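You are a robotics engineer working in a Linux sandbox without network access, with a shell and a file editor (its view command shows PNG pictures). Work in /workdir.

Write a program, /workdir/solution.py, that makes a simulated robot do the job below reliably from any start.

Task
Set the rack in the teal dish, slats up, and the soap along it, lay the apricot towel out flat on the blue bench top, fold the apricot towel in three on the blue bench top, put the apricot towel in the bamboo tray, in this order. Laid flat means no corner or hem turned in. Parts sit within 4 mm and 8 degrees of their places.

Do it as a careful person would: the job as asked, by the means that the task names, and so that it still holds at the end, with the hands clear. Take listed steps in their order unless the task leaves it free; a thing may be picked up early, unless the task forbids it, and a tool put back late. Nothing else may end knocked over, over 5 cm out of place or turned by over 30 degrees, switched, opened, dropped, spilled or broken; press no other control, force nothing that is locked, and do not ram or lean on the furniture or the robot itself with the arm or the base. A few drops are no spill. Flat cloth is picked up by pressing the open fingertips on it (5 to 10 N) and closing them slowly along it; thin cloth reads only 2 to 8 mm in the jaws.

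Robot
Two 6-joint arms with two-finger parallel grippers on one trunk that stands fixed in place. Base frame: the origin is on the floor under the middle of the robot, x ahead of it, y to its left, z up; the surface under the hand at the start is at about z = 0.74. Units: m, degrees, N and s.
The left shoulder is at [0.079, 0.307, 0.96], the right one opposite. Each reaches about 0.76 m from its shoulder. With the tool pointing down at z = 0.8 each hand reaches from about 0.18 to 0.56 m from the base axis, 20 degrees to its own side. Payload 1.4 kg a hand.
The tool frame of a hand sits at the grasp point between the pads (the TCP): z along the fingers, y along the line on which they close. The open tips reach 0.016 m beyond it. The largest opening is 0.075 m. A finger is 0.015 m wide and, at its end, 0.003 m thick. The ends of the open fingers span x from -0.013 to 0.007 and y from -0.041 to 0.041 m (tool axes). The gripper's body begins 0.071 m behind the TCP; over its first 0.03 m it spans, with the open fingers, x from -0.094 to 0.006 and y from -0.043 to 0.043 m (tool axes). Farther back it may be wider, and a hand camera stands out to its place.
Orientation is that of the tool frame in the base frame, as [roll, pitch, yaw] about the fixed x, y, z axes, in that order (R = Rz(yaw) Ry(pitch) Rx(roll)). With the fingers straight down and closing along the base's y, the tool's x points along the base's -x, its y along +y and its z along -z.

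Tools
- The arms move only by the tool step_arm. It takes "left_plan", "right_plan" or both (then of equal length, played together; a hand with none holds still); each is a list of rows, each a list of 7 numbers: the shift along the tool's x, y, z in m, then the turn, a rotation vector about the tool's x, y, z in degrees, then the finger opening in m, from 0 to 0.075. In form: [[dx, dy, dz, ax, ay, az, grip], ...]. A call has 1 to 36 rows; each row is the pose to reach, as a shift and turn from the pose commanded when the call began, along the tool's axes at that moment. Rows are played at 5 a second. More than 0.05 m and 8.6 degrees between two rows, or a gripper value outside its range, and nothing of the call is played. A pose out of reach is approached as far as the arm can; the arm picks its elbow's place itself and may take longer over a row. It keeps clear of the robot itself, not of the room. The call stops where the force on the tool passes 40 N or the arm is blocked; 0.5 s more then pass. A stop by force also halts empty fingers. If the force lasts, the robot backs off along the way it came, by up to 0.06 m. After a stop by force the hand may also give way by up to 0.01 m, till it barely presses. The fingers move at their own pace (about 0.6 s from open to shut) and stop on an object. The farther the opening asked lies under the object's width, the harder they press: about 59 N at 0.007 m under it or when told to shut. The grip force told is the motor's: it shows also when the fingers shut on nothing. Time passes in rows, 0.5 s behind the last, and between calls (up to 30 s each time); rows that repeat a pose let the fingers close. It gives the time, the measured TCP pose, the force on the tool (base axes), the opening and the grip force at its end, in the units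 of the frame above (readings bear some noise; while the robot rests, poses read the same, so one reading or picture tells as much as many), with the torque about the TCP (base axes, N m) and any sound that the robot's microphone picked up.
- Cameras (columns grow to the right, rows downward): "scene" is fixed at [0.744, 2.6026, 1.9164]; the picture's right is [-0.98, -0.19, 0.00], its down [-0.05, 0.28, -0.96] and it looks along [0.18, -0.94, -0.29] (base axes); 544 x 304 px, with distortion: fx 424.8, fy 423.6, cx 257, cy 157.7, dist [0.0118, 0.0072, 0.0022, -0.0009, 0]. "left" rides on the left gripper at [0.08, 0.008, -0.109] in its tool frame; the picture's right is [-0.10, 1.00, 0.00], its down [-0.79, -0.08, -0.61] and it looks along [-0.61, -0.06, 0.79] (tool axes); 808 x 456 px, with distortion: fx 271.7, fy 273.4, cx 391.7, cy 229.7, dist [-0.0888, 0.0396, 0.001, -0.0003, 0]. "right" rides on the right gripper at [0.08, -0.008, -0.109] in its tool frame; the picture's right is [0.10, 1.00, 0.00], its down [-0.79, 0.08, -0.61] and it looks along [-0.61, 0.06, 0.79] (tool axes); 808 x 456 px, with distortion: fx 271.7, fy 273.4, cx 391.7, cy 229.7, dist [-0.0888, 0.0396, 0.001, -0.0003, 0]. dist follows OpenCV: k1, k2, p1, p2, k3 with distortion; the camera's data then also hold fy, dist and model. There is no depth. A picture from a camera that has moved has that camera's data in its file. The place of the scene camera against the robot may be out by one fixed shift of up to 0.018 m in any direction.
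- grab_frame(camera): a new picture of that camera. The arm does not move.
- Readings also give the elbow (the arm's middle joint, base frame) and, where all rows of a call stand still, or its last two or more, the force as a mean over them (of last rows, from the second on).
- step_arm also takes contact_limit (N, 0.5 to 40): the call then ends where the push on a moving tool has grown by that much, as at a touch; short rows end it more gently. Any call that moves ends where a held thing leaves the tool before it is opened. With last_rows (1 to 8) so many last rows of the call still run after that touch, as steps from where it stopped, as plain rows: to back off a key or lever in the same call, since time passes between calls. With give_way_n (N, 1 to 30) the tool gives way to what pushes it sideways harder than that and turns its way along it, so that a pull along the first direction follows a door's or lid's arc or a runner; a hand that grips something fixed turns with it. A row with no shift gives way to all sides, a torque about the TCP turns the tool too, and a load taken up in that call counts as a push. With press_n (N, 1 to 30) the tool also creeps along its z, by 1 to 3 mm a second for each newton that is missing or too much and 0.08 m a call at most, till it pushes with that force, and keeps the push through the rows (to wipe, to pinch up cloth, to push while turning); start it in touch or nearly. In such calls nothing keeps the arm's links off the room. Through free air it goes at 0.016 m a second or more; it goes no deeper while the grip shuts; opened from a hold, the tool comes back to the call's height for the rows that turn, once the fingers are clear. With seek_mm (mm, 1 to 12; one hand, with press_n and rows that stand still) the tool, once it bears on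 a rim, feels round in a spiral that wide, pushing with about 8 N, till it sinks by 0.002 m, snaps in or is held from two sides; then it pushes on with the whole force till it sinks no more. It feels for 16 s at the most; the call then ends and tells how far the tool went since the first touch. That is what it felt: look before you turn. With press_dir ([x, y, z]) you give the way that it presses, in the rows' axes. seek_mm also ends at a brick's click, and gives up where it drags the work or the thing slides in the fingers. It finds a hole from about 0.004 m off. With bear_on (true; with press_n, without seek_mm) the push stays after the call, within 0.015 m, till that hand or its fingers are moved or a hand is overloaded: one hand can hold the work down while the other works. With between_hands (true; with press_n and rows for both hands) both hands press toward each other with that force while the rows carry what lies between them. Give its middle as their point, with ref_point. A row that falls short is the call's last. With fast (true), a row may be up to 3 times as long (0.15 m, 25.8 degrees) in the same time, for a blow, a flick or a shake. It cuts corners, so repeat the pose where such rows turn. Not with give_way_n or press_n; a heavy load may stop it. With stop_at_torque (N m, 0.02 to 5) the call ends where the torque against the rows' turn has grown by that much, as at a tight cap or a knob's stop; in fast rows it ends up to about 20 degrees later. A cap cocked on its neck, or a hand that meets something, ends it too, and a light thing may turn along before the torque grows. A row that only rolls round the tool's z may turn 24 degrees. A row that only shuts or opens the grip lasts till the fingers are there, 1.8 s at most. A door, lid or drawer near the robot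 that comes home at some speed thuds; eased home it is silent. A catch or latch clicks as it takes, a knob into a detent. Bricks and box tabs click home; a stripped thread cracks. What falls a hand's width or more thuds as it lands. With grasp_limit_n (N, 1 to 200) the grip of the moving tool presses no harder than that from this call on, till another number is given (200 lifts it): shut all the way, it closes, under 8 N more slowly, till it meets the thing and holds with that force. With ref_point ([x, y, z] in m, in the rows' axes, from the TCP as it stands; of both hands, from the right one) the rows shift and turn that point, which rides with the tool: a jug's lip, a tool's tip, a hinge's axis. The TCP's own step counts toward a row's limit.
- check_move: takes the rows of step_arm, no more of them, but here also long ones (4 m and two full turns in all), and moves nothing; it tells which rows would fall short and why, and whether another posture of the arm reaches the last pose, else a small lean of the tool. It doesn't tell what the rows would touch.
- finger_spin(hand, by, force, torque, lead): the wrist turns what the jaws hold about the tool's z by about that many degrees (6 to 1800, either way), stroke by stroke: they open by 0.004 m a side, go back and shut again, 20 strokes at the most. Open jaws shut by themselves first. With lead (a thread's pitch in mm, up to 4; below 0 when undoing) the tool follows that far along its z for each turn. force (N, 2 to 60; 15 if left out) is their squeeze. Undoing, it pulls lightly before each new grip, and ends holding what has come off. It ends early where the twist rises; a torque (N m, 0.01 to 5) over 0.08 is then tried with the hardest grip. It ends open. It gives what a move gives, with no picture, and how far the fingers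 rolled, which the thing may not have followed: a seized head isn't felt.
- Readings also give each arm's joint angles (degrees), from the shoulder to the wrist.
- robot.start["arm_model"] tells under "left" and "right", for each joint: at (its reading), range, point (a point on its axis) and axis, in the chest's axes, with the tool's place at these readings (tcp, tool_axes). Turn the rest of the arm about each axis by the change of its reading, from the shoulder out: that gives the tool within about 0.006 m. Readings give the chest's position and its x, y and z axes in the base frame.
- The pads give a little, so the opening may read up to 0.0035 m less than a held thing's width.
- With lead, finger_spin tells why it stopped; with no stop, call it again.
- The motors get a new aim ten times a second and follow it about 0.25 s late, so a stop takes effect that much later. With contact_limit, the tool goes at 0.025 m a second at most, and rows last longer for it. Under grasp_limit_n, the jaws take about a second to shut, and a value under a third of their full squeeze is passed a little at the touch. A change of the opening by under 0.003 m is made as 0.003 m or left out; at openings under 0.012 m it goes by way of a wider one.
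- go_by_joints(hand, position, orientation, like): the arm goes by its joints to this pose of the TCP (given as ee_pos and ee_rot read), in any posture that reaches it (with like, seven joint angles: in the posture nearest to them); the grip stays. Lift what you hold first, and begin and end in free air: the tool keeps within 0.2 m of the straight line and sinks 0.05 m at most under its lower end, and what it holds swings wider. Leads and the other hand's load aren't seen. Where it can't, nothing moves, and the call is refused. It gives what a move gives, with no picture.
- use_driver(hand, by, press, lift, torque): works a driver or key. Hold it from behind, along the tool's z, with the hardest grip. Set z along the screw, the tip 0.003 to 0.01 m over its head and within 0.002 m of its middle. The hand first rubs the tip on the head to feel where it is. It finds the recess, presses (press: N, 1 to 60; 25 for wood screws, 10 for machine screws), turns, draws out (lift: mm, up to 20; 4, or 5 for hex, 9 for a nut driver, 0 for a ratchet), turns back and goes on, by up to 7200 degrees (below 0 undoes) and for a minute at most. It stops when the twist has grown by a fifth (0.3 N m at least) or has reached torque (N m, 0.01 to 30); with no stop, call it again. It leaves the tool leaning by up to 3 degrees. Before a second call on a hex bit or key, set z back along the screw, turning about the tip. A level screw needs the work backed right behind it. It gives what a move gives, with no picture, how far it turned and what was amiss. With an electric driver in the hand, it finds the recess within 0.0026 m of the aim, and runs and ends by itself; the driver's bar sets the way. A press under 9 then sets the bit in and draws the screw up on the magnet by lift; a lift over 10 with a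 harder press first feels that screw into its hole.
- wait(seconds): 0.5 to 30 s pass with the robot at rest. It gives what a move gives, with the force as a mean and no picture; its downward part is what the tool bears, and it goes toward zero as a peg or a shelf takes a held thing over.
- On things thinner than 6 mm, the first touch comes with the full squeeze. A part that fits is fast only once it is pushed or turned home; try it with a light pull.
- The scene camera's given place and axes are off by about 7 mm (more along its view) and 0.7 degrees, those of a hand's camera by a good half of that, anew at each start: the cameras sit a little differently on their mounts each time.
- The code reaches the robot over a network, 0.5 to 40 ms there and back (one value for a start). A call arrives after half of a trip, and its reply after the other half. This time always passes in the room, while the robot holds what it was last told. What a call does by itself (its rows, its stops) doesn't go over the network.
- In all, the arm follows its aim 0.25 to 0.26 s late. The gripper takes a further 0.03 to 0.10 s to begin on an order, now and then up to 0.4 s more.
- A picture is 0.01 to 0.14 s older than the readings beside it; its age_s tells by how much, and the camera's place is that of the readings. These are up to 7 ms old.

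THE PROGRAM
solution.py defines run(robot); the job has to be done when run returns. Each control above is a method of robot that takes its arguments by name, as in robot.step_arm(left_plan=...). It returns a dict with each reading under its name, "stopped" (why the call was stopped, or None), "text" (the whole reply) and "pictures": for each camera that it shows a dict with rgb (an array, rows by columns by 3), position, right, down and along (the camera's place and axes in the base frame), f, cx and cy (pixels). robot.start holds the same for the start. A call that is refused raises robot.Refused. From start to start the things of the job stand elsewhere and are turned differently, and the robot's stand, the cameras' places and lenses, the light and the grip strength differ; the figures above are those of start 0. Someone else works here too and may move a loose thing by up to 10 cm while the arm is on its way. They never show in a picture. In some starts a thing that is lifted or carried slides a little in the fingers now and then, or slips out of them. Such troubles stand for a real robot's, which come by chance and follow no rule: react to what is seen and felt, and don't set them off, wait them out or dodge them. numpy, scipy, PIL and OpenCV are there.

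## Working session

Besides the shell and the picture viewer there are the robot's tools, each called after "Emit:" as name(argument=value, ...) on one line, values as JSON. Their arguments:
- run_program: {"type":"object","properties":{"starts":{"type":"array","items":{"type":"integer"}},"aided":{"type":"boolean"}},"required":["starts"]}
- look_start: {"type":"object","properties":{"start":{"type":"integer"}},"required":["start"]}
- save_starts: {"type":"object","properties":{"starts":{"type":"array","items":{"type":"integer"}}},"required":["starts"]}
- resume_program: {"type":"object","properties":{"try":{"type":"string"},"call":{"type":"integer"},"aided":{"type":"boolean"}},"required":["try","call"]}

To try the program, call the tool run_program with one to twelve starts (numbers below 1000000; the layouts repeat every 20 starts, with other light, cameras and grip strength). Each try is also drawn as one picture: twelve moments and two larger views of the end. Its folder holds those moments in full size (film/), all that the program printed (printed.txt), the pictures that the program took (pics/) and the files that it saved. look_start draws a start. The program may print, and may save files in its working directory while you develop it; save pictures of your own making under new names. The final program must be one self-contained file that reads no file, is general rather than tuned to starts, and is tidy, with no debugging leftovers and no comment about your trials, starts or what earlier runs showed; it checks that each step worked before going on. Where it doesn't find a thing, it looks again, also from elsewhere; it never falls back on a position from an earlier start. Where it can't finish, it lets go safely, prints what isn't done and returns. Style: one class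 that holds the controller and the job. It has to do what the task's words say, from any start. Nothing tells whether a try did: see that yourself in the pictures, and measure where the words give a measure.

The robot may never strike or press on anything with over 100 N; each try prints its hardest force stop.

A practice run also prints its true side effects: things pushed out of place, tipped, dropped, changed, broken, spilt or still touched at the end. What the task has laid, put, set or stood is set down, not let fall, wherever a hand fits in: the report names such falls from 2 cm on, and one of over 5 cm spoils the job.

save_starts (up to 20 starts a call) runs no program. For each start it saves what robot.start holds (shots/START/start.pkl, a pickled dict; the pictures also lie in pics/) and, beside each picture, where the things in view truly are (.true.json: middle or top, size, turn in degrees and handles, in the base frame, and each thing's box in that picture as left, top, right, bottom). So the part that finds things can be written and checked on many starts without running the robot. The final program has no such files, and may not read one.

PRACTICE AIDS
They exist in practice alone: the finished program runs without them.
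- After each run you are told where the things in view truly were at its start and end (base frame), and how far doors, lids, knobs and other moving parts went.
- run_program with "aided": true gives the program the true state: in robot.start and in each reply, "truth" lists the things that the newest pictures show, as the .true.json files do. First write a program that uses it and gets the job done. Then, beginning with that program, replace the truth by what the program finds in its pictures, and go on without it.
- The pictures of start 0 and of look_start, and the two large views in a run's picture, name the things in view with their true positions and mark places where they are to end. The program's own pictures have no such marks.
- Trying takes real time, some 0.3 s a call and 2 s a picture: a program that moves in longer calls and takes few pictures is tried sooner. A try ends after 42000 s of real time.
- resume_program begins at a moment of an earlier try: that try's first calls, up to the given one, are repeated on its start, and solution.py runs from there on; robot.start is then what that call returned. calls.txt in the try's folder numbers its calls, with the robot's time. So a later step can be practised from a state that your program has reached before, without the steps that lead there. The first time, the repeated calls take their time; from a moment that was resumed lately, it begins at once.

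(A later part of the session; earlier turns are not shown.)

```bash
cd /workdir/dev; cat part3_parts.py
```

```text
    # ------------------------------------------------------------------ finding things

    def survey(self):
        """Look over the bench from several postures, so that both arms are modelled."""
        for x, y, z, yaw in ((0.32, 0.22, 0.99, -10), (0.42, 0.27, 0.97, -75), (0.36, 0.16, 0.92, 20)):
            self.follow({hand: [(np.array([x, 0.04 + y * SIDE[hand], z]), facing(yaw * SIDE[hand]), OPEN)]
                         for hand in HANDS}, hold=1)
            if "bench" not in self.found:
                self.place_bench([self.take_view(hand) for hand in HANDS])
            for hand in HANDS:
                self.look(hand)

    def park(self, hands):
        """Take hands up and out of the way."""
        hands = [hand for hand in hands if np.linalg.norm(self.pose(hand)[0] - self.rest_pose(hand)[0]) > 0.03]
        if hands:
            self.rise(hands, 0.12)
            self.follow({hand: [(*self.rest_pose(hand), None)] for hand in hands})

    def lookouts(self, first):
        """Pictures of the bench from one place after another, beginning with the given hand."""
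        for x, y, z, yaw, tilt in ((0.33, 0.13, 0.95, -10, 0), (0.42, 0.3, 0.98, -60, 10), (0.3, 0.3, 0.99, 15, 5),
                                   (0.5, 0.1, 0.98, -25, 25), (0.26, 0.05, 0.93, -30, 0), (0.55, 0.35, 0.98, 10, 25)):
            for hand in (first, OTHER[first]):
                self.park([OTHER[hand]])
                self.rise([hand], 0.12)
                self.move(hand, np.array([x, y * SIDE[hand], z]), facing(yaw * SIDE[hand], tilt), hold=1)
                yield self.look(hand)

    def find(self, name, hand):
        """Look from place to place until a thing that stands on the bench is seen."""
        if not any(name in view.seen for view in self.lookouts(hand)):
            raise RuntimeError(f"the {name} is not to be seen")

    # ------------------------------------------------------------------ rack and soap

    def place_of(self, name):
        """Where a part belongs."""
        place, axes = self.thing("dish")
        return at(place + axes @ self.rack_offset * (0.5 if name == "soap" else 0.0), SEAT[name]), axes

    @staticmethod
    def grasp_pose(pose, flip, tilt, above=0.0):
        """TCP pose for taking a part by its long sides."""
        axes = pose[1] @ facing(flip, tilt)
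        return pose[0] + GRASP_HEIGHT * pose[1][:, 2] + [0, 0, above] - axes @ TIP, axes

    @staticmethod
    def righted(pose, like, steepest=0.0):
        """A part's pose with no lean to its side, and at most that slope lengthwise; it points the same way as like."""
        along = pose[1][:, 0] * np.copysign(1, pose[1][:, 0] @ like[1][:, 0])
        pitch = -np.degrees(np.arcsin(np.clip(along[2], -steepest, steepest)))
        axes = rot(2, heading(along)) @ rot(1, pitch if abs(pitch) > 6 else 0.0)
        return pose[0] + 0.012 * (pose[1][:, 2] - axes[:, 2]), axes

    def plan_carry(self, source, target):
        """The hand, the flips at both ends and the tilt that best reach both poses, or None."""
        options = []
        for hand in HANDS:
            for tilt in (0, 8, -8, 16, 24, 32):
                ends = [max((min(self.slack(hand, *self.grasp_pose(pose, flip, tilt, above)) for above in (0.0, 0.06)), flip)
                            for flip in (0, 180)) for pose in (source, target)]
                room = min(ends[0][0], ends[1][0])
                if room > 3:
                    options.append((min(room, 18) - 0.3 * abs(tilt), hand, ends[0][1], ends[1][1], tilt))
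        return max(options)[1:] if options else None

    def distance(self, name, points):
        """How far points lie outside a thing, seen from above."""
        place, axes = self.thing(name)
        beyond = np.abs((points - place) @ axes)[..., :2] - np.array(SIZE[name][:2]) / 2
        return np.linalg.norm(np.maximum(beyond, 0), axis=-1) + np.minimum(beyond.max(-1), 0)

    def room_for_part(self, spot, source):
        """Whether a part that comes from source can be set down at a spot."""
        others = [name for name in self.on_bench if name in STANDING or np.linalg.norm(self.thing(name)[0] - source) > 0.01]
        return self.distance("bench", spot) < -0.06 and all(self.distance(name, spot) > 0.07 for name in others)

    def halfway(self, source, target):
        """A free spot on the bench from which a part can be carried on, where no single carry does it."""
        near = self.thing("bench")[0][0] - SIZE["bench"][0] / 2
        spots = [(at((x, y), 0.0), rot(2, yaw)) for x in np.arange(near + 0.07, 0.62, 0.03)
                 for y in self.thing("bench")[0][1] + np.arange(-0.2, 0.16, 0.03) for yaw in (0, 45, 90, 135)]
        for spot in sorted(spots, key=lambda spot: np.linalg.norm(spot[0] - [0.4, 0.0, TOP])):
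            if self.room_for_part(spot[0], source[0]) and self.plan_carry(source, spot) and self.plan_carry(spot, target):
                return spot
        raise RuntimeError("a part is out of reach")

    def part_seen(self, view, name):
        """A part's pose in the picture: on the bench, in or on the dish, or as it has fallen."""
        if name in view.seen:
            return self.thing(name)
        beside = view.mask["bench"] | view.mask["dish"] | (view.mask["wood"] & (name == "soap"))
        match = self.track(view, name, self.place_of(name), [12, 12, 4, 8, 8, 8], beside, margin=24)
        if match is None or match.agreeing < 0.75 * len(match.rays):
            match = self.search(view, name, SEAT[name], beside) or match
        if match is None or self.distance("dish", match.pose[0]) > 0.02:
            match = self.search(view, name)
        if match is None or match.flaw > 0.04:
            fallen = self.search(view, name, 0.01, beside, fallen=True)
            if fallen and fallen.flaw < (0.25 * match.flaw if match else 0.06):
                return fallen.pose
        return match.pose if match and match.doubt[:2].max() < 2.5 else None

    def pick(self, name, source, target):
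        """Take a part up. Returns (hand, the part's pose in the tool frame), or None with empty hands."""
        opening, source = SIZE[name][1] + 0.016, self.righted(source, source)
        for _ in range(6):
            plan = self.plan_carry(source, target) or self.plan_carry(source, self.halfway(source, target))
            hand, flip, _, tilt = plan
            hover = self.grasp_pose(source, flip, tilt, 0.035)
            self.park([OTHER[hand]])
            if self.stride(self.pose(hand), hover, 0.02, 12) > 1:
                self.rise([hand], 0.08)
                self.move(hand, hover[0] + [0, 0, 0.04], hover[1], opening)
            self.move(hand, *hover, opening, pace=0.025, hold=1)
            seen = self.part_seen(self.look(hand), name)
            if seen is None:
                return None
            expected, source = source, self.righted(seen, source, 0.7)
            if not self.plan_carry(source, source):
                source = self.righted(seen, source)
            if self.stride(expected, source, 0.008, 9) < 1:
                break
        else:
            return None
        gap, roll = self.distance("dish", source[0]), abs(seen[1][2, 1])
        if (roll < 0.3 or gap < 0.003) and self.close_on(hand, name, source, flip, tilt, 0.003 + 0.012 * roll):
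            (place, axes), half = self.pose(hand), 0.012 * source[1][:, 2]
            inside = axes.T @ (source[0] + half - place) * [1, 0, 1] - axes.T @ half
            self.on_bench.discard(name)
            self.move(hand, place + [0, 0, TOP + CARRY_HEIGHT - source[0][2] + 0.04 * abs(source[1][2, 0])], axes)
            return hand, (inside, facing(flip, tilt).T)
        self.set_grip([hand], OPEN, 3)
        self.rise([hand], 0.08)
        if gap > 0.003 and (roll > 0.3 or gap < 0.04 or np.hypot(*source[0][:2]) < 0.26):
            self.slide_clear(hand, name, seen)
        return None

    def close_on(self, hand, name, source, flip, tilt, within):
        """Go down round a part and shut the jaws, if the hand gets that near to its grasp; tells whether it has the part."""
        grasp = self.grasp_pose(source, flip, tilt)
        self.settle(hand, *self.grasp_pose(source, flip, tilt, 0.016), 0.002, 3)
        if np.linalg.norm((self.pose(hand)[0] - grasp[0])[:2]) < 0.006 and not self.move(hand, *grasp, pace=0.006, contact_limit=8):
            self.settle(hand, *grasp, 0.0008, 4)
        if np.linalg.norm((self.pose(hand)[0] - grasp[0]) * [0.6, 0.6, 1]) > within:
            return False
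        self.set_grip([hand], 0.0, 6, grasp_limit_n=25)
        return self.holds(hand, name)

    def slide_clear(self, hand, name, pose):
        """Slide a part that the gripper can't get round clear of the trunk and other things, with the fingertips pressed on it.

        One that stands on its edge is drawn crosswise, so that it comes to lie flat.
        """
        points, along = SHAPE[name] @ pose[1].T + pose[0], heading(pose[1][:, 0])
        top = np.r_[points.mean(0)[:2], points[:, 2].max()]

        def worth(way):
            end = top + 0.05 * rot(2, way)[:, 0]
            gaps = [self.distance(other, end) for other in (self.on_bench & self.found) - {name}]
            return min(0.06, np.hypot(*end[:2]) - 0.21, -self.distance("bench", end), *gaps) + 0.02 * abs(np.sin(np.radians(way - along)))

        shift = 0.05 * rot(2, max(range(0, 360, 15), key=worth))[:, 0]
        easy = self.pinch_pose(hand, top, along) if np.hypot(*top[:2]) > 0.26 else None
        axes = easy[1] if easy else facing(0.0, -5)
        self.follow({hand: [(top + [0, 0, up] - axes @ TIP, axes, 0.025) for up in (0.04, 0.006)]}, pace=0.02)
        for slide in (0.0, 1.0):
            self.press(hand, [0.025] * 9, 4, slide * shift)
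        self.move(hand, self.pose(hand)[0] + [0, 0, 0.07], opening=OPEN)

    def holds(self, hand, name):
        return -0.007 < self.width(hand) - SIZE[name][1] < 0.006

    def held_pose(self, view, name, held):
        """A held part's pose in the tool frame, corrected by the picture."""
        place, axes = view.tool
        beside = view.mask["bench"] | view.mask["dish"] | (view.mask["wood"] & (name == "soap"))
        match = self.track(view, name, (place + axes @ held[0], axes @ held[1]), [10, 2, 3, 1.5, 6, 2], beside, margin=30)
        return held if match is None else (axes.T @ (match.pose[0] - place), axes.T @ match.pose[1])

    def carry_pose(self, hand, held, target, above):
        """TCP pose that has the held part level, that high over the target."""
        poses = []
        for flip in (0, 180):
            axes = target[1] @ rot(2, flip) @ held[1].T
            poses.append((target[0] + [0, 0, above] - axes @ held[0], axes))
        return max(poses, key=lambda pose: self.slack(hand, *pose))

    def put(self, hand, name, held, spot=None):
        """Carry the held part to its place, or to a spot on the bench, and set it down."""
        clear = 0.018 if name == "rack" else 0.01
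        above, trims, checks = clear, 0, 0
        for _ in range(14):
            target = spot or self.place_of(name)
            far = np.linalg.norm((self.tip(hand) - target[0])[:2]) > 0.018
            if far:
                above = clear
            goal = self.carry_pose(hand, held, target, TOP + CARRY_HEIGHT - target[0][2] if far else above)
            if self.slack(hand, *goal) < 0 and not spot:
                spot = self.halfway_in_hand(hand, held)
                continue
            if far:
                self.rise([hand], CARRY_HEIGHT + GRASP_HEIGHT)
                self.move(hand, *goal, pace=0.025, hold=1)
            else:
                self.settle(hand, *goal, *((0.0015, 2) if above == clear else (0.0008, 4)))
            if not self.holds(hand, name):
                break
            view = self.look(hand)
            held = self.held_pose(view, name, held)
            if not spot and "dish" not in view.seen and checks < 2:
                self.rise([hand], 0.1 + 0.03 * checks)
                self.look(hand)
                above, checks = clear, checks + 1
                continue
            target = spot or self.place_of(name)
            off = self.carry_pose(hand, held, target, above)[0] - self.pose(hand)[0]
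            if far or np.linalg.norm(off) > (0.004 if above == clear else 0.006):
                above = clear
            elif above == clear:
                place, axes = self.carry_pose(hand, held, target, 0.0)
                low = np.clip(0.0 if spot else TOP + RIM_CLEAR - (place + axes @ TIP)[2], 0.0015, 0.008)
                self.settle(hand, *self.carry_pose(hand, held, target, clear - 0.003), 0.001, 4)
                self.settle(hand, *self.carry_pose(hand, held, target, max(low, 0.005)), 0.0012, 2)
                if self.pose(hand)[0][2] < place[2] + low + 0.0075:
                    above = low
            elif np.hypot(*off[:2]) < 0.0012 + 0.0003 * trims:
                break
            else:
                trims += 1
        else:
            self.lower_part(hand)
        self.release_part(hand, name)

    def release_part(self, hand, name):
        """Open the hand and draw it up; where the dish's wall keeps it from opening, a little higher."""
        for _ in range(4):
            self.set_grip([hand], SIZE[name][1] + 0.01, 3)
            if self.width(hand) < SIZE[name][1] + 0.007:
                self.set_grip([hand], SIZE[name][1] + 0.01, 2)
            if self.width(hand) > SIZE[name][1] + 0.007:
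                break
            self.set_grip([hand], 0.0, 4)
            place, axes = self.pose(hand)
            self.settle(hand, place + [0, 0, 0.005], axes, 0.001, 3)
        place = self.pose(hand)[0]
        self.follow({hand: [(place + [0, 0, 0.02], None, None), (place + [0, 0, 0.045], None, OPEN)]}, pace=0.012, hold=2)

    def lower_part(self, hand):
        """Go straight down with a held part till it touches."""
        for height, limit in ((CARRY_HEIGHT, 20), (0.0, 6), (0.0, 6)):
            drop = self.tip(hand)[2] - TOP - GRASP_HEIGHT - height
            if drop > 0.002:
                self.move(hand, self.pose(hand)[0] - [0, 0, drop], contact_limit=limit)

    def halfway_in_hand(self, hand, held):
        """A free spot on the bench that the hand reaches with the part as it holds it."""
        place, axes = self.pose(hand)
        spots = [(at(place + rot(2, a)[:, 0] * r, 0.0), rot(2, heading((axes @ held[1])[:, 0])))
                 for r in (0.0, 0.04, 0.08, 0.12, 0.16) for a in range(0, 360, 30)]
        for spot in spots:
            if self.room_for_part(spot[0], place) and self.slack(hand, *self.carry_pose(hand, held, spot, 0.02)) > 3:
                return spot
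        raise RuntimeError("no free spot for a part")

    def sits(self, name, pose, within, turned):
        """Whether a part with that pose lies level in its place: in the middle of the dish, the soap also of the rack."""
        place, axes = self.thing("dish")
        off, twist = (pose[0] - at(place, SEAT[name])) @ axes, wrap(heading(pose[1][:, 0]) - heading(axes[:, 0]), 180)
        aside = max(np.hypot(*off[:2]), np.hypot(*(off - self.rack_offset * (name == "soap"))[:2]))
        return abs(off[2]) < 0.0045 and pose[1][2, 2] > np.cos(np.radians(6.5)) and aside < within and abs(twist) < turned

    def rack_astray(self, view, soap):
        """Whether a picture from over the dish shows the rack out of its place; the soap, at that pose, may hide most of it."""
        place, axes = self.place_of("rack")
        if "dish" not in view.seen or np.linalg.norm((view.tool[0] - place)[:2]) > 0.05:
            return False
        match = self.track(view, "rack", (place, axes), [12, 12, 1, 1, 1, 8], view.mask["bench"] | view.mask["dish"], margin=24)
        if match is None or match.flaw > 0.15 or match.doubt[:2].max() > 1.6:
            return soap is None or not self.sits("soap", soap, 0.02, 90)
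        return not self.sits("rack", match.pose, 0.0032, 6.5)

    def seat(self, name, source=None, astray=False):
        """Bring a part from a pose, if that is known, to its place and check it there; again if it isn't well within the limits.

        Where the rack has gone astray, the soap waits on the bench till the rack is seated anew.
        """
        hand = "right" if name == "rack" else "left"
        for attempt in range(12):
            if "dish" not in self.found:
                self.find("dish", hand)
            source = source or next(filter(None, (self.part_seen(view, name) for view in self.lookouts(hand))), None)
            if source is None:
                raise RuntimeError(f"the {name} is not to be seen")
            if astray and self.distance("dish", source[0]) > 0.06:
                self.seat("rack")
                astray = False
            taken = self.pick(name, source, self.place_of(name))
            if taken:
                hand, held = taken
                direct = not astray and self.slack(hand, *self.carry_pose(hand, held, self.place_of(name), 0.02)) > 0
                self.put(hand, name, held, None if direct else self.halfway(self.righted(source, source), self.place_of(name)))
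            view = self.look(hand)
            source = self.part_seen(view, name) if taken else None
            astray = astray or bool(name == "soap" and taken and self.rack_astray(view, source))
            if source and not astray and "dish" in view.seen and self.sits(name, source, SEATED[name] + 0.00015 * attempt, 4.5):
                if name == "rack":
                    place, axes = self.place_of(name)
                    self.rack_offset = axes.T @ (source[0] - place) * [1, 1, 0]
                return
        raise RuntimeError(f"the {name} would not sit in its place")

    def check_parts(self):
        """Look whether the rack and the soap are still in their places; if not, seat them again."""
        for above in (0.05, 0.065, 0.04):
            place = self.place_of("soap")
            hand, flip, _, tilt = self.plan_carry(place, place) or ("left", 0, 0, 24)
            self.make_room(OTHER[hand])
            self.rise([hand], 0.09)
            self.move(hand, *self.grasp_pose(place, flip, tilt, above), OPEN, hold=1)
            view = self.look(hand)
            soap = self.part_seen(view, "soap")
            astray = self.rack_astray(view, soap)
            if soap and not astray and self.sits("soap", soap, 0.0034, 7):
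                return
        self.seat("soap", soap, astray)
```

```bash
cd /workdir/dev; sed -n 150,200p part1_motion.py; sed -n 1,155p part2_vision.py
```

```text
    def free_elbow(self, hand):
        """Bend an elbow again that has gone through the straight arm; rows can't do that."""
        if self.reading[hand + "_joint angles"][3] < 16:
            q = self.bent(self.joints(hand), LEAST_BEND + 10)
            place, axes = self.forward(hand, q)
            self.reading.update(self.robot.go_by_joints(
                hand=hand, position=place.tolist(), like=np.insert(q, 2, 0.0).tolist(),
                orientation=Rotation.from_matrix(axes).as_euler("xyz", degrees=True).tolist()))
            self.lead[hand] = np.zeros(6)

    def lead_left(self, hand, aim, yielding):
        """How far an aim is taken to lie ahead of the joints: by their friction, and by the pull of cloth between the hands."""
        place, axes = self.read_pose(hand)
        outward = unit(place - self.read_pose(OTHER[hand])[0])
        held_back = max(0.0, (self.forward(hand, aim)[0] - place) @ outward) if yielding else 0.0
        free = self.inverse(hand, place + held_back * outward, axes)[0]
        return free - self.joints(hand) + np.clip(aim - free, -FRICTION, FRICTION)

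    def move(self, hand, place=None, axes=None, opening=None, **options):
        return self.follow({hand: [(place, axes, opening)]}, **options)

    def settle(self, hand, place, axes, within=0.001, tries=4):
        """Work a hand up to a pose against the joints' friction; its height may be off by twice as much."""
        for attempt in range(tries + 1):
            now = self.pose(hand)
            if np.linalg.norm((now[0] - place) * [1, 1, 0.5]) < within and self.stride(now, (now[0], axes), 1, 1.2) < 1:
                return True
            if attempt < tries:
                self.move(hand, place, axes, pace=0.012)
        return False

    def set_grip(self, hands, opening, rows=2, **options):
        for hand in hands:
            self.grip[hand], self.lead[hand] = opening, np.clip(self.lead[hand], -FRICTION, FRICTION)
        return self.step(**{hand + "_plan": [[0.0] * 6 + [float(opening)]] * rows for hand in hands}, **options)

    def rise(self, hands, height):
        """Lift hands straight up until their tips are at least that high over the bench."""
        ways = {}
        for hand in hands:
            lack = TOP + height - self.tip(hand)[2]
            if lack > 0.005:
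                ways[hand] = [(self.pose(hand)[0] + [0, 0, lack], None, None)]
        if ways:
            self.follow(ways)

    @staticmethod
    def rest_pose(hand):
        return np.array([0.27, 0.4 * SIDE[hand], 0.98]), facing(0.0)

    # ------------------------------------------------------------------ pictures

    @staticmethod
    def picture_axes(picture):
        u, _, vt = np.linalg.svd(np.array([picture["right"], picture["down"], picture["along"]], float).T)
        return u @ vt

    @staticmethod
    def sample(image, pixels):
        pixels = np.asarray(pixels, np.float32)
        values = cv2.remap(image, pixels.reshape(len(pixels), -1, 2), None, cv2.INTER_LINEAR,
                           borderMode=cv2.BORDER_REPLICATE)
        return values.reshape(pixels.shape[:-1] + image.shape[2:])

    @staticmethod
    def rays(view, pixels):
        """Directions (x, y, 1) in the camera's frame, by the lens figures as told."""
        picture = view.picture
        if not len(pixels):
            return np.zeros((0, 3))
        matrix = np.array([[picture["f"], 0, picture["cx"]], [0, picture["fy"], picture["cy"]], [0, 0, 1.0]])
        flat = cv2.undistortPointsIter(np.asarray(pixels, float).reshape(-1, 1, 2), matrix,
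                                       np.asarray(picture["dist"], float), None, None, (3, 25, 1e-6)).reshape(-1, 2)
        return np.c_[flat, np.ones(len(flat))]

    def aim(self, view, arm, play):
        """Set the view's tool and camera pose and lens correction from an arm model."""
        shift, axes = self.mount[view.hand]
        view.tool = self.forward(view.hand, view.q + arm[:6] + play)
        view.place = view.tool[0] + view.tool[1] @ (shift + arm[6:9] / 1000)
        view.axes = view.tool[1] @ axes @ turn(arm[9:12])
        view.scale = np.array([1 + arm[12] / 100] * 2 + [1.0])
        view.shift = np.r_[arm[13:15] / view.picture["f"], 0.0]

    @staticmethod
    def project(view, points):
        """Pixels of points in the base frame; points out of view land far outside the picture."""
        picture = view.picture
        local = (np.atleast_2d(points) - view.place) @ view.axes
        depth = np.maximum(local[:, 2], 0.4 * np.hypot(local[:, 0], local[:, 1]) + 1e-6)
        x, y, _ = ((local / depth[:, None] - view.shift) / view.scale).T
        k1, k2, p1, p2, k3 = picture["dist"]
        r2 = x * x + y * y
        radial = 1 + r2 * (k1 + r2 * (k2 + r2 * k3))
        return np.c_[picture["f"] * (x * radial + 2 * p1 * x * y + p2 * (r2 + 2 * x * x)) + picture["cx"],
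                     picture["fy"] * (y * radial + p1 * (r2 + 2 * y * y) + 2 * p2 * x * y) + picture["cy"]]

    @staticmethod
    def cast(view, rays, height=0.0):
        """Where rays meet the level at a height over the bench top."""
        way = (rays * view.scale + view.shift) @ view.axes.T
        return view.place + way * ((TOP + height - view.place[2]) / np.minimum(way[:, 2], -1e-3))[:, None]

    def over_bench(self, points, margin=0.0):
        place, axes = self.thing("bench")
        return (np.abs((np.atleast_2d(points) - place) @ axes)[:, :2] < np.array(SIZE["bench"][:2]) / 2 + margin).all(1)

    def gripper_in(self, view):
        """Where the hand's own gripper may be in its picture."""
        mask = np.zeros(view.picture["rgb"].shape[:2], np.uint8)
        for points in (GRIPPER_BODY, *((FINGER + [0, self.width(view.hand) / 2, 0]) * [1, side, 1] for side in (-1, 1))):
            pixels = self.project(view, view.tool[0] + points @ view.tool[1].T).clip(-2000, 3000).astype(np.int32)
            cv2.fillConvexPoly(mask, cv2.convexHull(pixels), 1)
        return cv2.dilate(mask, np.ones((21, 21), np.uint8)) > 0

    def sort_colours(self, view):
        """Take the picture's colours relative to the bench's, and mark what has which colour."""
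        smooth = cv2.GaussianBlur(view.picture["rgb"].astype(np.float32), (0, 0), 0.8) + 6.0
        rows, columns = np.indices(smooth.shape[:2], dtype=np.float32)
        outward = ((columns - view.picture["cx"]) ** 2 + (rows - view.picture["cy"]) ** 2) / 400.0 ** 2
        grid = np.s_[4::8, 4::8]
        ground = self.cast(view, self.rays(view, np.c_[columns[grid].ravel(), rows[grid].ravel()]))
        if "bench" in self.found:
            inner = self.over_bench(ground, -0.03)
        else:
            inner = (np.abs(ground[:, 0] - 0.58) < 0.22) & (np.abs(ground[:, 1] - 0.1) < 0.4)
        logs, far = np.log(smooth[grid].reshape(-1, 3)), outward[grid].ravel()
        tint = logs[:, [0, 2]] - logs[:, 1:2]
        colour = self.bench_colour.get(view.hand)
        level = np.log(150.0)
        if inner.sum() > 30:
            inner &= (logs[:, 1] > np.percentile(logs[inner, 1], 90) - 0.7)
            clipped = logs.max(1) > np.log(252.0)
            if colour is None:
                colour = np.array([np.median(tint[inner & ~clipped if (inner & ~clipped).sum() > 30 else inner], axis=0), [0.0, 0.0]])
            basis = np.c_[np.ones(len(far)), far]
            for spread in (0.1, 0.07, 0.06):
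                near = inner & (np.abs(tint - basis @ colour) < spread).all(1)
                unclipped = near & ~clipped
                a = basis[unclipped]
                colour = colour + np.linalg.solve(a.T @ a + 30 * np.eye(2), a.T @ (tint[unclipped] - a @ colour))
            if near.sum() > 30:
                level = np.median(logs[near, 1])
                self.bench_colour[view.hand] = colour
        if colour is None:
            raise RuntimeError("the bench is not in view")
        tints = np.exp(colour[0] + outward[..., None] * colour[1]).astype(np.float32)
        view.relative = smooth / (np.float32(np.exp(level)) * np.dstack([tints[..., 0], np.ones_like(rows), tints[..., 1]]))
        r, g, b = np.moveaxis(view.relative, 2, 0)
        red, blue = np.log(r / g), np.log(b / g)
        glare = (smooth[..., 2] > 252) & (smooth[..., 0] < smooth[..., 1] + 2) & (smooth[..., 1] > 215)
        view.dark = view.relative.max(2) < 0.45
        view.mask = {
            "bench": ((red < 0.09) & (red > -0.15) & (np.abs(blue) < 0.09) & (g > 0.35)) | glare,
            "dish": (red < -0.17) & (blue < -0.02) & (g > 0.16),
            "soap": (red > 0.11) & (blue > -0.045) & (red + 2.2 * blue > 0.09) & (r > 0.5) & ~glare,
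            "basket": (red > 0.0) & (red < 0.19) & (blue < -0.17) & (blue < -0.06 - red) & (g > 0.3),
            "wood": (red > 0.2) & (blue < -0.22) & (red < 0.3 - 0.35 * blue) & (red > -0.42 * blue) & (g > 0.25),
            "towel": (red > 0.42) & (blue < -0.27) & (red > 0.3 - 0.35 * blue) & (blue < -0.42 * red) & (r > 0.2),
        }
        view.mask["gripper"] = self.gripper_in(view)
        view.mask["towel"] &= (r > 0.8) | ~view.mask["gripper"]  # the fingers mirror the towel dimly
        view.mask["wood or towel"] = (smooth[..., 0] > 256) & (blue < -0.2) & (red > 0.12)
        view.mask["basket"] &= ~view.mask["wood or towel"]
        view.mask["wood"] |= view.mask["wood or towel"]
        coarse = self.over_bench(ground).reshape(rows[grid].shape).astype(np.uint8)
        view.mask["basket"] &= cv2.resize(coarse, rows.shape[::-1], interpolation=cv2.INTER_NEAREST) > 0
        view.mask["rack"] = view.mask["tray"] = view.mask["wood"]
        view.contrast = {"bench": g + b - r, "dish": g - r, "soap": r + b - 2 * g, "rack": r - b, "tray": r - b,
                         "basket": g - b, "towel": r - b}

    def outline(self, view, name, region, beside):
        """Rays through the region's outline, at the places where the mask beside lies outside it."""
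        contours, _ = cv2.findContours(region, cv2.RETR_EXTERNAL, cv2.CHAIN_APPROX_NONE)
        if not contours:
            return np.zeros((0, 3))
        pixels = np.vstack(contours)[:, 0].astype(np.float32)
        if name != "bench":
            filled = cv2.fillConvexPoly(np.zeros_like(region), cv2.convexHull(pixels.astype(np.int32)), 1)
            if name == "rack":
                core = cv2.erode(filled, np.ones((5, 5), np.uint8))
                pixels = pixels[core[pixels[:, 1].astype(int), pixels[:, 0].astype(int)] == 0]
                region = filled
        pixels = pixels[(pixels > 4).all(1) & (pixels < np.array(region.shape[::-1]) - 5).all(1)]
        pixels = pixels[self.sample(cv2.dilate(beside.astype(np.uint8), np.ones((11, 11), np.uint8)), pixels) > 0] if len(pixels) else pixels
        pixels = pixels[::6 if name in ("bench", "tray", "basket") else max(2, len(pixels) // 130)]
        if len(pixels) < 4:
            return np.zeros((0, 3))
        soft = cv2.blur(region.astype(np.float32), (7, 7))
        normal = np.stack([self.sample(soft, pixels - d) - self.sample(soft, pixels + d) for d in 2 * np.eye(2)], 1)
        normal /= np.linalg.norm(normal, axis=1, keepdims=True) + 1e-9
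        steps = np.arange(-4.0, 4.1, 0.5)
        profile = self.sample(view.contrast[name], pixels[:, None] + normal[:, None] * steps[:, None])
        fall = profile[:, :-2] - profile[:, 2:]
        fall = np.maximum(fall - 0.45 * fall.max(1, keepdims=True), 0) + 1e-9
        if name == "dish":
            fall *= np.cumsum(fall[:, ::-1], 1)[:, ::-1] < 0.8 * fall.sum(1, keepdims=True) + fall
        offset = (fall * steps[1:-1]).sum(1) / fall.sum(1)
        keep = (np.abs(offset) < 2.9) & (self.sample(beside.astype(np.float32), pixels + 5 * normal) > 0.5)
        return self.rays(view, (pixels + normal * offset[:, None])[keep])

    def fingertips(self, view):
        """Once for each hand: rays through both fingertips, with the points in the tool frame that they show."""
        opening, found, shifts = self.width(view.hand), [], []
        if opening < 0.06 or view.hand in self.tips_known:
```

```bash
cd /workdir/dev; cat part4_cloth.py part5_clothsight.py
```

```text
    # ------------------------------------------------------------------ handling cloth

    def obstacle_height(self, point, margin):
        """Height of what stands on the bench within a margin of a point; of the basket and the tray, their rims."""
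        gaps = {name: self.distance(name, point) for name in STANDING}
        return max(STANDING[name] * (gap < margin and (name == "dish" or gap > -margin - 0.005)) for name, gap in gaps.items())

    def can_be(self, hand, place, axes):
        """Whether the arm reaches a TCP pose with its camera clear of the bench and what stands on it."""
        camera = place + axes @ CAMERA_BODY
        return self.slack(hand, place, axes) > 3 and camera[2] - TOP - self.obstacle_height(camera, 0.035) > 0.033

    def pinch_pose(self, hand, tip, along=None):
        """The easiest TCP pose with both fingertips level at a point, closing along a heading if it can."""
        radial, best = heading(tip - SHOULDER[hand]), (np.inf, None)
        for swing in sorted(np.arange(-90, 91, 7.5), key=abs):
            cost = 0.2 * abs(swing) + (0.0 if along is None else abs(wrap(radial + swing + 90 - along, 180)))
            for tilt in np.arange(0, min(43, best[0] - cost), 3):
                axes = facing(radial + swing, tilt)
                place = tip - axes @ TIP
                if all(self.slack(hand, place + [0, 0, up], axes) > 3 for up in (0.0, 0.04)):
                    if self.can_be(hand, place, axes):
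                        best = cost + tilt, (place, axes)
                    break
        return best[1]

    def air_pose(self, hand, tip, least=0.0, roll=0.0, lean=0.0):
        """TCP pose with the fingertips at a point, tilted outward by least or by as much as the reach needs."""
        best, tilt = None, least
        while tilt < 104:
            axes = rot(2, heading(tip - SHOULDER[hand])) @ rot(1, -tilt) @ rot(0, lean) @ rot(2, roll) @ DOWN
            room = self.slack(hand, tip - axes @ TIP, axes, joints=5)
            if best is None or room > best[0]:
                best = room, tip - axes @ TIP, axes
            if room > 10:
                break
            tilt += np.clip((10 - room) / 4, 0.4, 6.0)
        return best[1:]

    @staticmethod
    def attitude(hand, place, axes):
        """The tilt, roll and lean of a TCP pose, as air_pose takes them."""
        local = rot(2, -heading(place + axes @ TIP - SHOULDER[hand])) @ axes @ DOWN
        pitch, lean, roll = Rotation.from_matrix(local).as_euler("YXZ", degrees=True)
        return np.array([-pitch, roll, lean])

    def sweep(self, paths, attitudes, speed=0.15):
        """Lead one or both hands' fingertips along equally many points each, starting and ending gently."""
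        lines = {hand: np.array([self.tip(hand), *path]) for hand, path in paths.items()}
        legs = np.max([np.linalg.norm(np.diff(line, axis=0), axis=1) for line in lines.values()], 0)
        marks = np.r_[0, np.cumsum(legs + 1e-6)]
        changes = {hand: (self.attitude(hand, *self.pose(hand)), np.array(attitudes[hand], float)) for hand in paths}
        count = int(max(marks[-1] / speed * 5, *(np.abs(b - a).max() / 7 for a, b in changes.values()))) + 5
        pace = np.minimum(1.0, np.minimum(np.arange(count) + 0.5, np.arange(count)[::-1] + 0.5) / 5)
        along = np.cumsum(pace) / pace.sum() * marks[-1]
        rows = {}
        for hand, line in lines.items():
            tips = np.stack([np.interp(along, marks, line[:, k]) for k in range(3)], 1)
            start, end = changes[hand]
            rows[hand] = [(*self.air_pose(hand, tip, *(start + (end - start) * part)), self.grip[hand])
                          for tip, part in zip(tips, np.minimum(1.0, along / min(marks[-1], 0.4)))]
        return self.play_rows(rows, yielding=all(self.hold.values()))

    def press(self, hand, openings, force, slide):
        """Press the fingertips down while they go through these openings and slide by a shift along the bench."""
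        axes = self.pose(hand)[1]
        plan = [[float(v) for v in (*(axes.T @ slide * (i + 1) / len(openings)), 0, 0, 0, opening)] for i, opening in enumerate(openings)]
        if self.step(**{hand + "_plan": plan}, press_n=force, press_dir=[float(v) for v in -axes[2]], grasp_limit_n=200):
            self.set_grip([hand], openings[-1])
        self.grip[hand], self.lead[hand] = float(openings[-1]), np.zeros(6)

    def pinch(self, hand, place, axes, opening=0.05, force=7, pile=0.006, slide=0.0):
        """Pinch up cloth that lies up to pile high under a TCP pose, from just above; tells whether it is in the jaws."""
        self.move(hand, place + [0, 0, pile + 0.004], axes, opening, pace=0.015)
        back = axes[:, 2] * [-1, -1, 0]  # a leaning hand gives the other way as it presses
        for attempt in range(3):
            before = self.tip(hand)[2]
            self.press(hand, [opening] * 8, force, back * (0.0 if attempt else 0.01))
            if self.tip(hand)[2] < max(TOP + min(pile, 0.016) + 0.004, before - 0.003 if attempt else 0.0):
                break
        if self.tip(hand)[2] > TOP + pile + 0.006:
            return False
        self.press(hand, [*np.arange(opening - 0.006, 0.0115, -0.006), 0.0], force, 0.02 * back + slide)
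        self.move(hand, self.pose(hand)[0] + [0, 0, 0.035], pace=0.015)
        return self.has_cloth(hand)

    def has_cloth(self, hand):
        return 0.0009 < self.width(hand) < 0.026 and self.grip[hand] == 0.0

    def let_go(self, hands, opening=OPEN):
        """Open hands and draw them up and back out of the cloth; sideways too, where it hung over a hand."""
        self.set_grip(hands, opening, 3)
        paths, attitudes = {}, {}
        for hand in hands:
            place, axes = self.pose(hand)
            aside = np.zeros(3) if self.hold[hand] in ("flat", None) else axes[:, 0] * [0, 0.06, 0]
            clear = self.tip(hand) + aside - 0.025 * axes[:, 2] + [0, 0, 0.025]
            paths[hand], attitudes[hand] = [clear, clear + [-0.03, 0.015 * SIDE[hand], 0.05]], self.attitude(hand, place, axes)
            self.hold[hand] = None
        self.sweep(paths, attitudes, 0.13)

    def take_from_basket(self):
        """Pinch the towel up out of its basket, off its middle so that one corner will hang lowest."""
        hand = "right"
        if "basket" not in self.found:
            self.find("basket", hand)
        self.park([OTHER[hand]])
        for attempt in range(8):
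            place, axes = self.thing("basket")
            ways = sorted((axes @ [i, j, 0] for i in (-1, 1) for j in (-1, 1)),
                          key=lambda way: way[0] - 2 * way[1])
            way = ways[attempt // 2]
            pose = self.pinch_pose(hand, place + 0.035 * way, heading(way) + 90)
            if pose is None:
                continue
            self.rise([hand], 0.1)
            self.follow({hand: [(pose[0] + [0, 0, up], pose[1], 0.052) for up in (0.11, 0.07)]}, hold=1)
            self.look(hand)
            if np.linalg.norm(self.thing("basket")[0] - place) > 0.012:
                continue
            if self.pinch(hand, *pose, 0.052, pile=0.024):
                self.hold[hand] = "anywhere"
                self.on_bench.discard("basket")
                self.sweep({hand: [at(self.tip(hand), 0.08), at(place, 0.2), at(place, 0.47), at(HANG[hand], HANG_HEIGHT)]},
                           {hand: (0, SIDEWAYS[hand], 0)}, 0.16)
                return
            self.set_grip([hand], OPEN)

    def lowest_end(self, view, hung, near):
        """How the lowest end of a towel that hangs from a point shows, taken to lie as far off as the point near.

        Gives the ray to its tip, and the width and middle of its lowest few centimetres.
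        """
        mask = cv2.morphologyEx(view.mask["towel"].astype(np.uint8), cv2.MORPH_OPEN, np.ones((2, 2), np.uint8))
        contours = [c[:, 0] for c in cv2.findContours(mask, cv2.RETR_EXTERNAL, cv2.CHAIN_APPROX_NONE)[0]
                    if cv2.contourArea(c) > 150]
        if not contours:
            return None
        ways = (self.rays(view, np.vstack(contours)) * view.scale + view.shift) @ view.axes.T
        ahead = unit((near - view.place) * [1, 1, 0])
        points = view.place + ways * ((near - view.place) @ ahead / np.maximum(ways @ ahead, 1e-3))[:, None]
        points = points[(np.linalg.norm((points - hung)[:, :2], axis=1) < 0.16) & (np.abs(hung[2] - points[:, 2] - 0.36) < 0.2)]
        if len(points) < 30:
            return None
        tip = points[points[:, 2] < points[:, 2].min() + 0.002].mean(0)
        sideways = np.cross([0, 0, 1], ahead)
        across = (points - tip)[points[:, 2] < tip[2] + 0.04] @ sideways
        across = across[np.abs(across) < 0.07]
        return SimpleNamespace(ray=(view.place, tip), width=np.ptp(across), yaw=heading(tip - view.place),
                               aside=sideways * np.clip((across.min() + across.max()) / 2, -0.02, 0.02))

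    @staticmethod
    def crossing(rays):
        """The point nearest to some rays, each through two points, and how far it is from each."""
        across = [np.eye(3) - np.outer(unit(b - a), unit(b - a)) for a, b in rays]
        point = np.linalg.solve(sum(across), sum(m @ a for m, (a, _) in zip(across, rays)))
        return point, np.array([np.linalg.norm(m @ (point - a)) for m, (a, _) in zip(across, rays)])

    def sight_corner(self, hand):
        """Look at the hanging towel's lowest corner from all sides that the hand reaches: (corner, sightings)."""
        holder = OTHER[hand]
        hung = self.tip(holder)
        radial, corner, sights = heading(hung - SHOULDER[hand]), at(hung, 0.17), []
        self.rise([hand], 0.15)
        for swing in (35, 13, -10, -32, -55):
            yaw = radial + swing * SIDE[hand]
            back, tilt = (0.14, 62) if sights else (0.17, 52)
            middle = at((corner + hung) / 2, np.clip(corner[2] - TOP, 0.09, 0.3) + 0.06)
            if self.move(hand, middle - back * rot(2, yaw)[:, 0], facing(yaw, tilt), OPEN, hold=1):
                break
            sight = self.lowest_end(self.look(hand), hung, corner)
            while not sights and self.has_cloth(holder):
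                drop = min(0.1 if sight is None else sight.ray[1][2] - TOP - 0.18, hung[2] - TOP - 0.42)
                if drop < 0.07:
                    break
                self.sweep({holder: [hung - [0, 0, drop]]}, {holder: self.attitude(holder, *self.pose(holder))}, 0.1)
                hung = self.tip(holder)
                sight = self.lowest_end(self.look(hand), hung, corner)
            if not self.has_cloth(holder):
                return None, []
            if sight:
                sights.append(sight)
                corner = self.crossing([s.ray for s in sights[-3:]])[0] if len(sights) > 1 else sight.ray[1]
                if np.linalg.norm((corner - hung)[:2]) > 0.15:
                    corner = sight.ray[1]
        if len(sights) < 3:
            return None, []
        while True:
            corner, misses = self.crossing([s.ray for s in sights])
            if misses.max() < 0.01 or len(sights) == 3:
                return corner, sorted(sights, key=lambda sight: sight.width)
            del sights[misses.argmax()]

    def take_lowest(self, hand):
        """Take the lowest corner of the towel that hangs from the other hand, as nearly edge on as can be."""
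        corner, sights = self.sight_corner(hand)
        for attempt, sight in enumerate(sights[:3]):
            yaw, hung = sight.yaw, self.tip(OTHER[hand])
            ahead = rot(2, yaw)[:, 0]
            axes = next((a for a in (facing(yaw, tilt) for tilt in (85, 78, 72, 66, 58))
                         if all(self.can_be(hand, corner + [0, 0, 0.015] - back * ahead, a) for back in (0.0, 0.045, 0.09))), None)
            if axes is None or corner[2] < TOP + 0.075:
                continue
            now = self.pose(hand)[0]
            ring = [corner + [0, 0, 0.06] - 0.14 * rot(2, a)[:, 0] for a in np.linspace(heading(corner - now), yaw, 4)[1:]]
            self.follow({hand: [(p, facing(heading(corner - p), 66), OPEN) for p in ring]
                        + [(corner + [0, 0, 0.015] - 0.09 * ahead, axes, OPEN)]}, hold=2)
            fresh = self.lowest_end(self.look(hand), hung, corner)
            if fresh is None or np.linalg.norm(fresh.ray[1] - corner) > 0.08 or fresh.ray[1][2] < TOP + 0.07:
                continue
            goal = fresh.ray[1] + fresh.aside + [0, 0, 0.015] + 0.004 * ahead
            self.note("fresh", fresh.ray[1], round(yaw), round(fresh.width, 3))
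            self.follow({hand: [(goal - 0.06 * ahead, axes, None), (goal, axes, None)]}, pace=0.02, hold=1)
            self.set_grip([hand], 0.0, 4, grasp_limit_n=200)
            if self.has_cloth(hand) and self.width(hand) < (0.008 if attempt else 0.0055):
                self.hold[hand] = "hanging"
                return True
            self.set_grip([hand], OPEN, 2)
            self.move(hand, goal - 0.1 * ahead, axes, pace=0.025)
        return False

    # ------------------------------------------------------------------ seeing the towel on the bench

    def views_of(self, points, back=0.08, height=0.17, tilt=32.0, sideways=False):
        """For each hand a picture of the bench around a point, from behind it or from the hand's side."""
        self.rise(list(points), min(height, 0.1))
        ways = {}
        for hand, point in points.items():
            out = (point - SHOULDER[hand]) * [1, 1, 0]
            tip = at(SHOULDER[hand] + unit(out) * min(np.linalg.norm(out) - back, 0.755), height)
            ways[hand] = [(*self.air_pose(hand, tip, tilt, SIDEWAYS[hand] * sideways), OPEN)]
        self.follow(ways, hold=1)
        return [self.look(hand) for hand in points]

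    def chart(self, views, height=0.003):
        """The bench from above in cells of CELL: where cloth and bare bench show, and the cloth's outlines, largest first."""
        origin = self.thing("bench")[0][:2] - np.array(SIZE["bench"][:2]) / 2
        shape = (np.array(SIZE["bench"][:2]) / CELL).astype(int)
        points = np.c_[origin + np.indices(shape).reshape(2, -1).T * CELL, np.full(shape.prod(), TOP + height)]
        plain = (np.min([self.distance(name, points) for name in STANDING], 0) > 0.015).reshape(shape)
        beside_basket = (self.distance("basket", points) < 0.02).reshape(shape)
        votes, pale_votes = np.zeros((2, *shape))
        orange, whitish = np.zeros((2, *shape), bool)
        for view in views:
            pixels = self.project(view, points).reshape(*shape, 2)
            r, g, b = np.moveaxis(self.sample(view.relative, pixels), 2, 0)
            inside = ((pixels > 2) & (pixels < np.array(view.dark.shape[::-1]) - 3)).all(2)
            towel, bright = (inside & (self.sample(view.mask[name].astype(np.float32), pixels) > 0.5)
                             for name in ("towel", "wood or towel"))
            warm = inside & plain & (r > 1.62 * b) & (r > 1.08 * g) & (g > 1.15 * b) & (r > 0.8)
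            bare = inside & (r < 1.62 * b) & (b > 0.3) & (b > 0.8 * g) & ~towel
            pale = inside & (r > 1.2 * b) & (g > 1.04 * b) & (b > 0.5)
            weight = np.linalg.norm(points - view.place, axis=1).reshape(shape) ** -3
            votes += ((towel | warm) * 1.0 - bare) * weight
            pale_votes += ((towel | warm | pale) * 1.0 - (bare & ~pale)) * weight
            orange |= towel | (bright & plain)
            whitish |= inside & (r > 1.12 * b) & (b > 0.6)
        cloth = cv2.morphologyEx((votes > 0).astype(np.uint8), cv2.MORPH_OPEN, np.ones((2, 2), np.uint8))
        between = cv2.morphologyEx(cloth, cv2.MORPH_CLOSE, cv2.getStructuringElement(cv2.MORPH_ELLIPSE, (21, 21))) > 0
        stripe = (whitish & between) | ((pale_votes > 0) & plain & (cv2.dilate(cloth, np.ones((9, 9), np.uint8)) > 0))
        count, labels = cv2.connectedComponents(cloth | stripe)
        share = np.bincount(labels[orange], minlength=count) / np.bincount(labels.ravel())
        cloth = cv2.morphologyEx(((share > 0.15)[labels] & (labels > 0)).astype(np.uint8), cv2.MORPH_CLOSE, np.ones((3, 3), np.uint8))
        contours = sorted(cv2.findContours(cloth, cv2.RETR_EXTERNAL, cv2.CHAIN_APPROX_NONE)[0], key=cv2.contourArea, reverse=True)
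        return SimpleNamespace(views=views, origin=origin, cloth=cloth, bare=((votes < 0) | beside_basket) & (cloth == 0),
                               outlines=[origin + c[:, 0, ::-1] * CELL for c in contours if cv2.contourArea(c) * CELL ** 2 > 0.0012])

    @staticmethod
    def cells(chart, layer, points):
        """A layer of a chart at points; False off the chart."""
        index = np.round((np.atleast_2d(points)[:, :2] - chart.origin) / CELL).astype(int)
        inside = ((index >= 0) & (index < layer.shape)).all(1)
        return inside & (layer[tuple(np.where(inside, index.T, 0))] > 0)

    def fit_corner(self, chart, point, inward):
        """The square wedge near a point and a heading that best fits the cloth: (misfit, apex, heading)."""
        leg = np.array([[a, b] for a in np.arange(0.014, 0.05, 0.003) for b in (0.002, 0.005, -0.002, -0.005)])
        marks = np.vstack([leg, leg[:, ::-1]])
        shifts = (np.indices((13, 13)).reshape(2, -1).T - 6) * CELL
        fits = []
        for way in inward + np.arange(-20, 21, 4):
            points = point + shifts[:, None] + marks @ rot(2, way - 45)[:2, :2].T
            misfit = (self.cells(chart, chart.cloth, points.reshape(-1, 2)).reshape(len(shifts), -1) != (marks.min(1) > 0)).mean(1)
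            fits += [(misfit.min(), point + shifts[misfit == misfit.min()].mean(0), way)]
        return min(fits, key=lambda fit: fit[0])

    def corners_in(self, chart, bare=0.5):
        """Square corners of the cloth with that share of bare bench round them: (place, heading into the cloth, shorter leg)."""
        found, steps = [], np.arange(0.0, 0.1, 0.005)[:, None]
        for outline in chart.outlines:
            ring = np.vstack([outline, outline[:1]])
            marks = np.r_[0, np.cumsum(np.linalg.norm(np.diff(ring, axis=0), axis=1))]
            line = np.stack([np.interp(np.arange(0, marks[-1], CELL), marks, ring[:, k]) for k in range(2)], 1)
            ahead, behind = np.roll(line, -15, 0) - line, np.roll(line, 15, 0) - line
            sharp = (ahead * behind).sum(1) / (np.linalg.norm(ahead, axis=1) * np.linalg.norm(behind, axis=1) + 1e-9)
            for i in np.flatnonzero((sharp > -0.55) & (sharp >= np.max([np.roll(sharp, k) for k in range(-10, 11)], 0))):
                misfit, apex, inward = self.fit_corner(chart, line[i], heading(unit(ahead[i]) + unit(behind[i])))
                u, v = rot(2, inward - 45)[:2, :2].T
                sides = [[apex + steps * a + aside * b for aside in (0.007, -0.009)] for a, b in ((u, v), (v, u))]
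                clear = min(self.cells(chart, chart.bare, outside[:8]).mean() for _, outside in sides)
                legs = [np.argmin(np.r_[(self.cells(chart, chart.cloth, inside) & ~self.cells(chart, chart.cloth, outside))[3:], False]) + 3
                        for inside, outside in sides]
                if misfit < 0.15 and clear > bare:
                    found.append((at(apex, 0.0), wrap(inward), min(legs) * 0.005))
        return found

    @staticmethod
    def same_corner(corners, known, within):
        """Of some corners, the one that lies and points most like a known one; None if none does."""
        alike = [c for c in corners if np.linalg.norm(c[0] - known[0]) < within and abs(wrap(c[1] - known[1])) < 45]
        return min(alike, key=lambda c: np.linalg.norm(c[0] - known[0]), default=None)

    def edge_near(self, chart, point, outward):
        """Where the cloth ends against the bare bench, on the line through a point; None if that doesn't show."""
        steps, ends = np.arange(-0.06, 0.06, CELL), []
        for aside in np.arange(-0.04, 0.041, 0.005):
            line = point + aside * np.cross([0, 0, 1], outward) + steps[:, None] * outward
            cloth = np.flatnonzero(self.cells(chart, chart.cloth, line))
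            if len(cloth) > 3 and self.cells(chart, chart.bare, line)[cloth[-1]:cloth[-1] + 5].any():
                ends.append(steps[cloth[-1]] + CELL / 2)
        return point + np.median(ends) * outward if len(ends) > 3 else None

    @staticmethod
    def measure(chart):
        """The largest piece of cloth in a chart: its span from left to right and its depth, and how true its corners are."""
        if not chart.outlines:
            return None
        outline = chart.outlines[0].astype(np.float32)
        ahead, across, _ = rot(2, wrap(cv2.minAreaRect(outline)[2], 90)).T
        local = outline @ np.array([ahead, across])[:, :2].T
        corners = {(i, j): at(outline[(local @ [i, j]).argmax()], 0.0) for i in (-1, 1) for j in (-1, 1)}
        low, high = np.percentile(local, [8, 92], axis=0)
        return SimpleNamespace(chart=chart, ahead=ahead, across=across, corners=corners, area=cv2.contourArea(outline),
                               middle=at(np.array([ahead, across]).T @ (low + high) / 2, 0.0),
                               depth=high[0] - low[0], span=high[1] - low[1], extent=np.ptp(local, axis=0),
                               diagonal=min(np.linalg.norm(corners[1, j] - corners[-1, -j]) for j in (-1, 1)))

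    def inspect(self, middle, depth, height=0.003):
        """Measure the towel round a point with both hands' cameras: from behind, and from its sides.

        A far corner that is curled under stands up, and from behind it looks as if it lay flat.
        """
        views = self.views_of({hand: middle + [-0.07, 0.16 * SIDE[hand], 0.0] for hand in HANDS}, 0.14, 0.3, 22)
        self.note("inspect0", self.measure(self.chart(views, height)))
        views += self.views_of({hand: middle + [0.3 * depth, 0.2 * SIDE[hand], 0.0] for hand in HANDS}, 0.0, 0.22, 30, True)
        towel = self.measure(self.chart(views, height))
        self.note("inspect", towel)
        return towel
```

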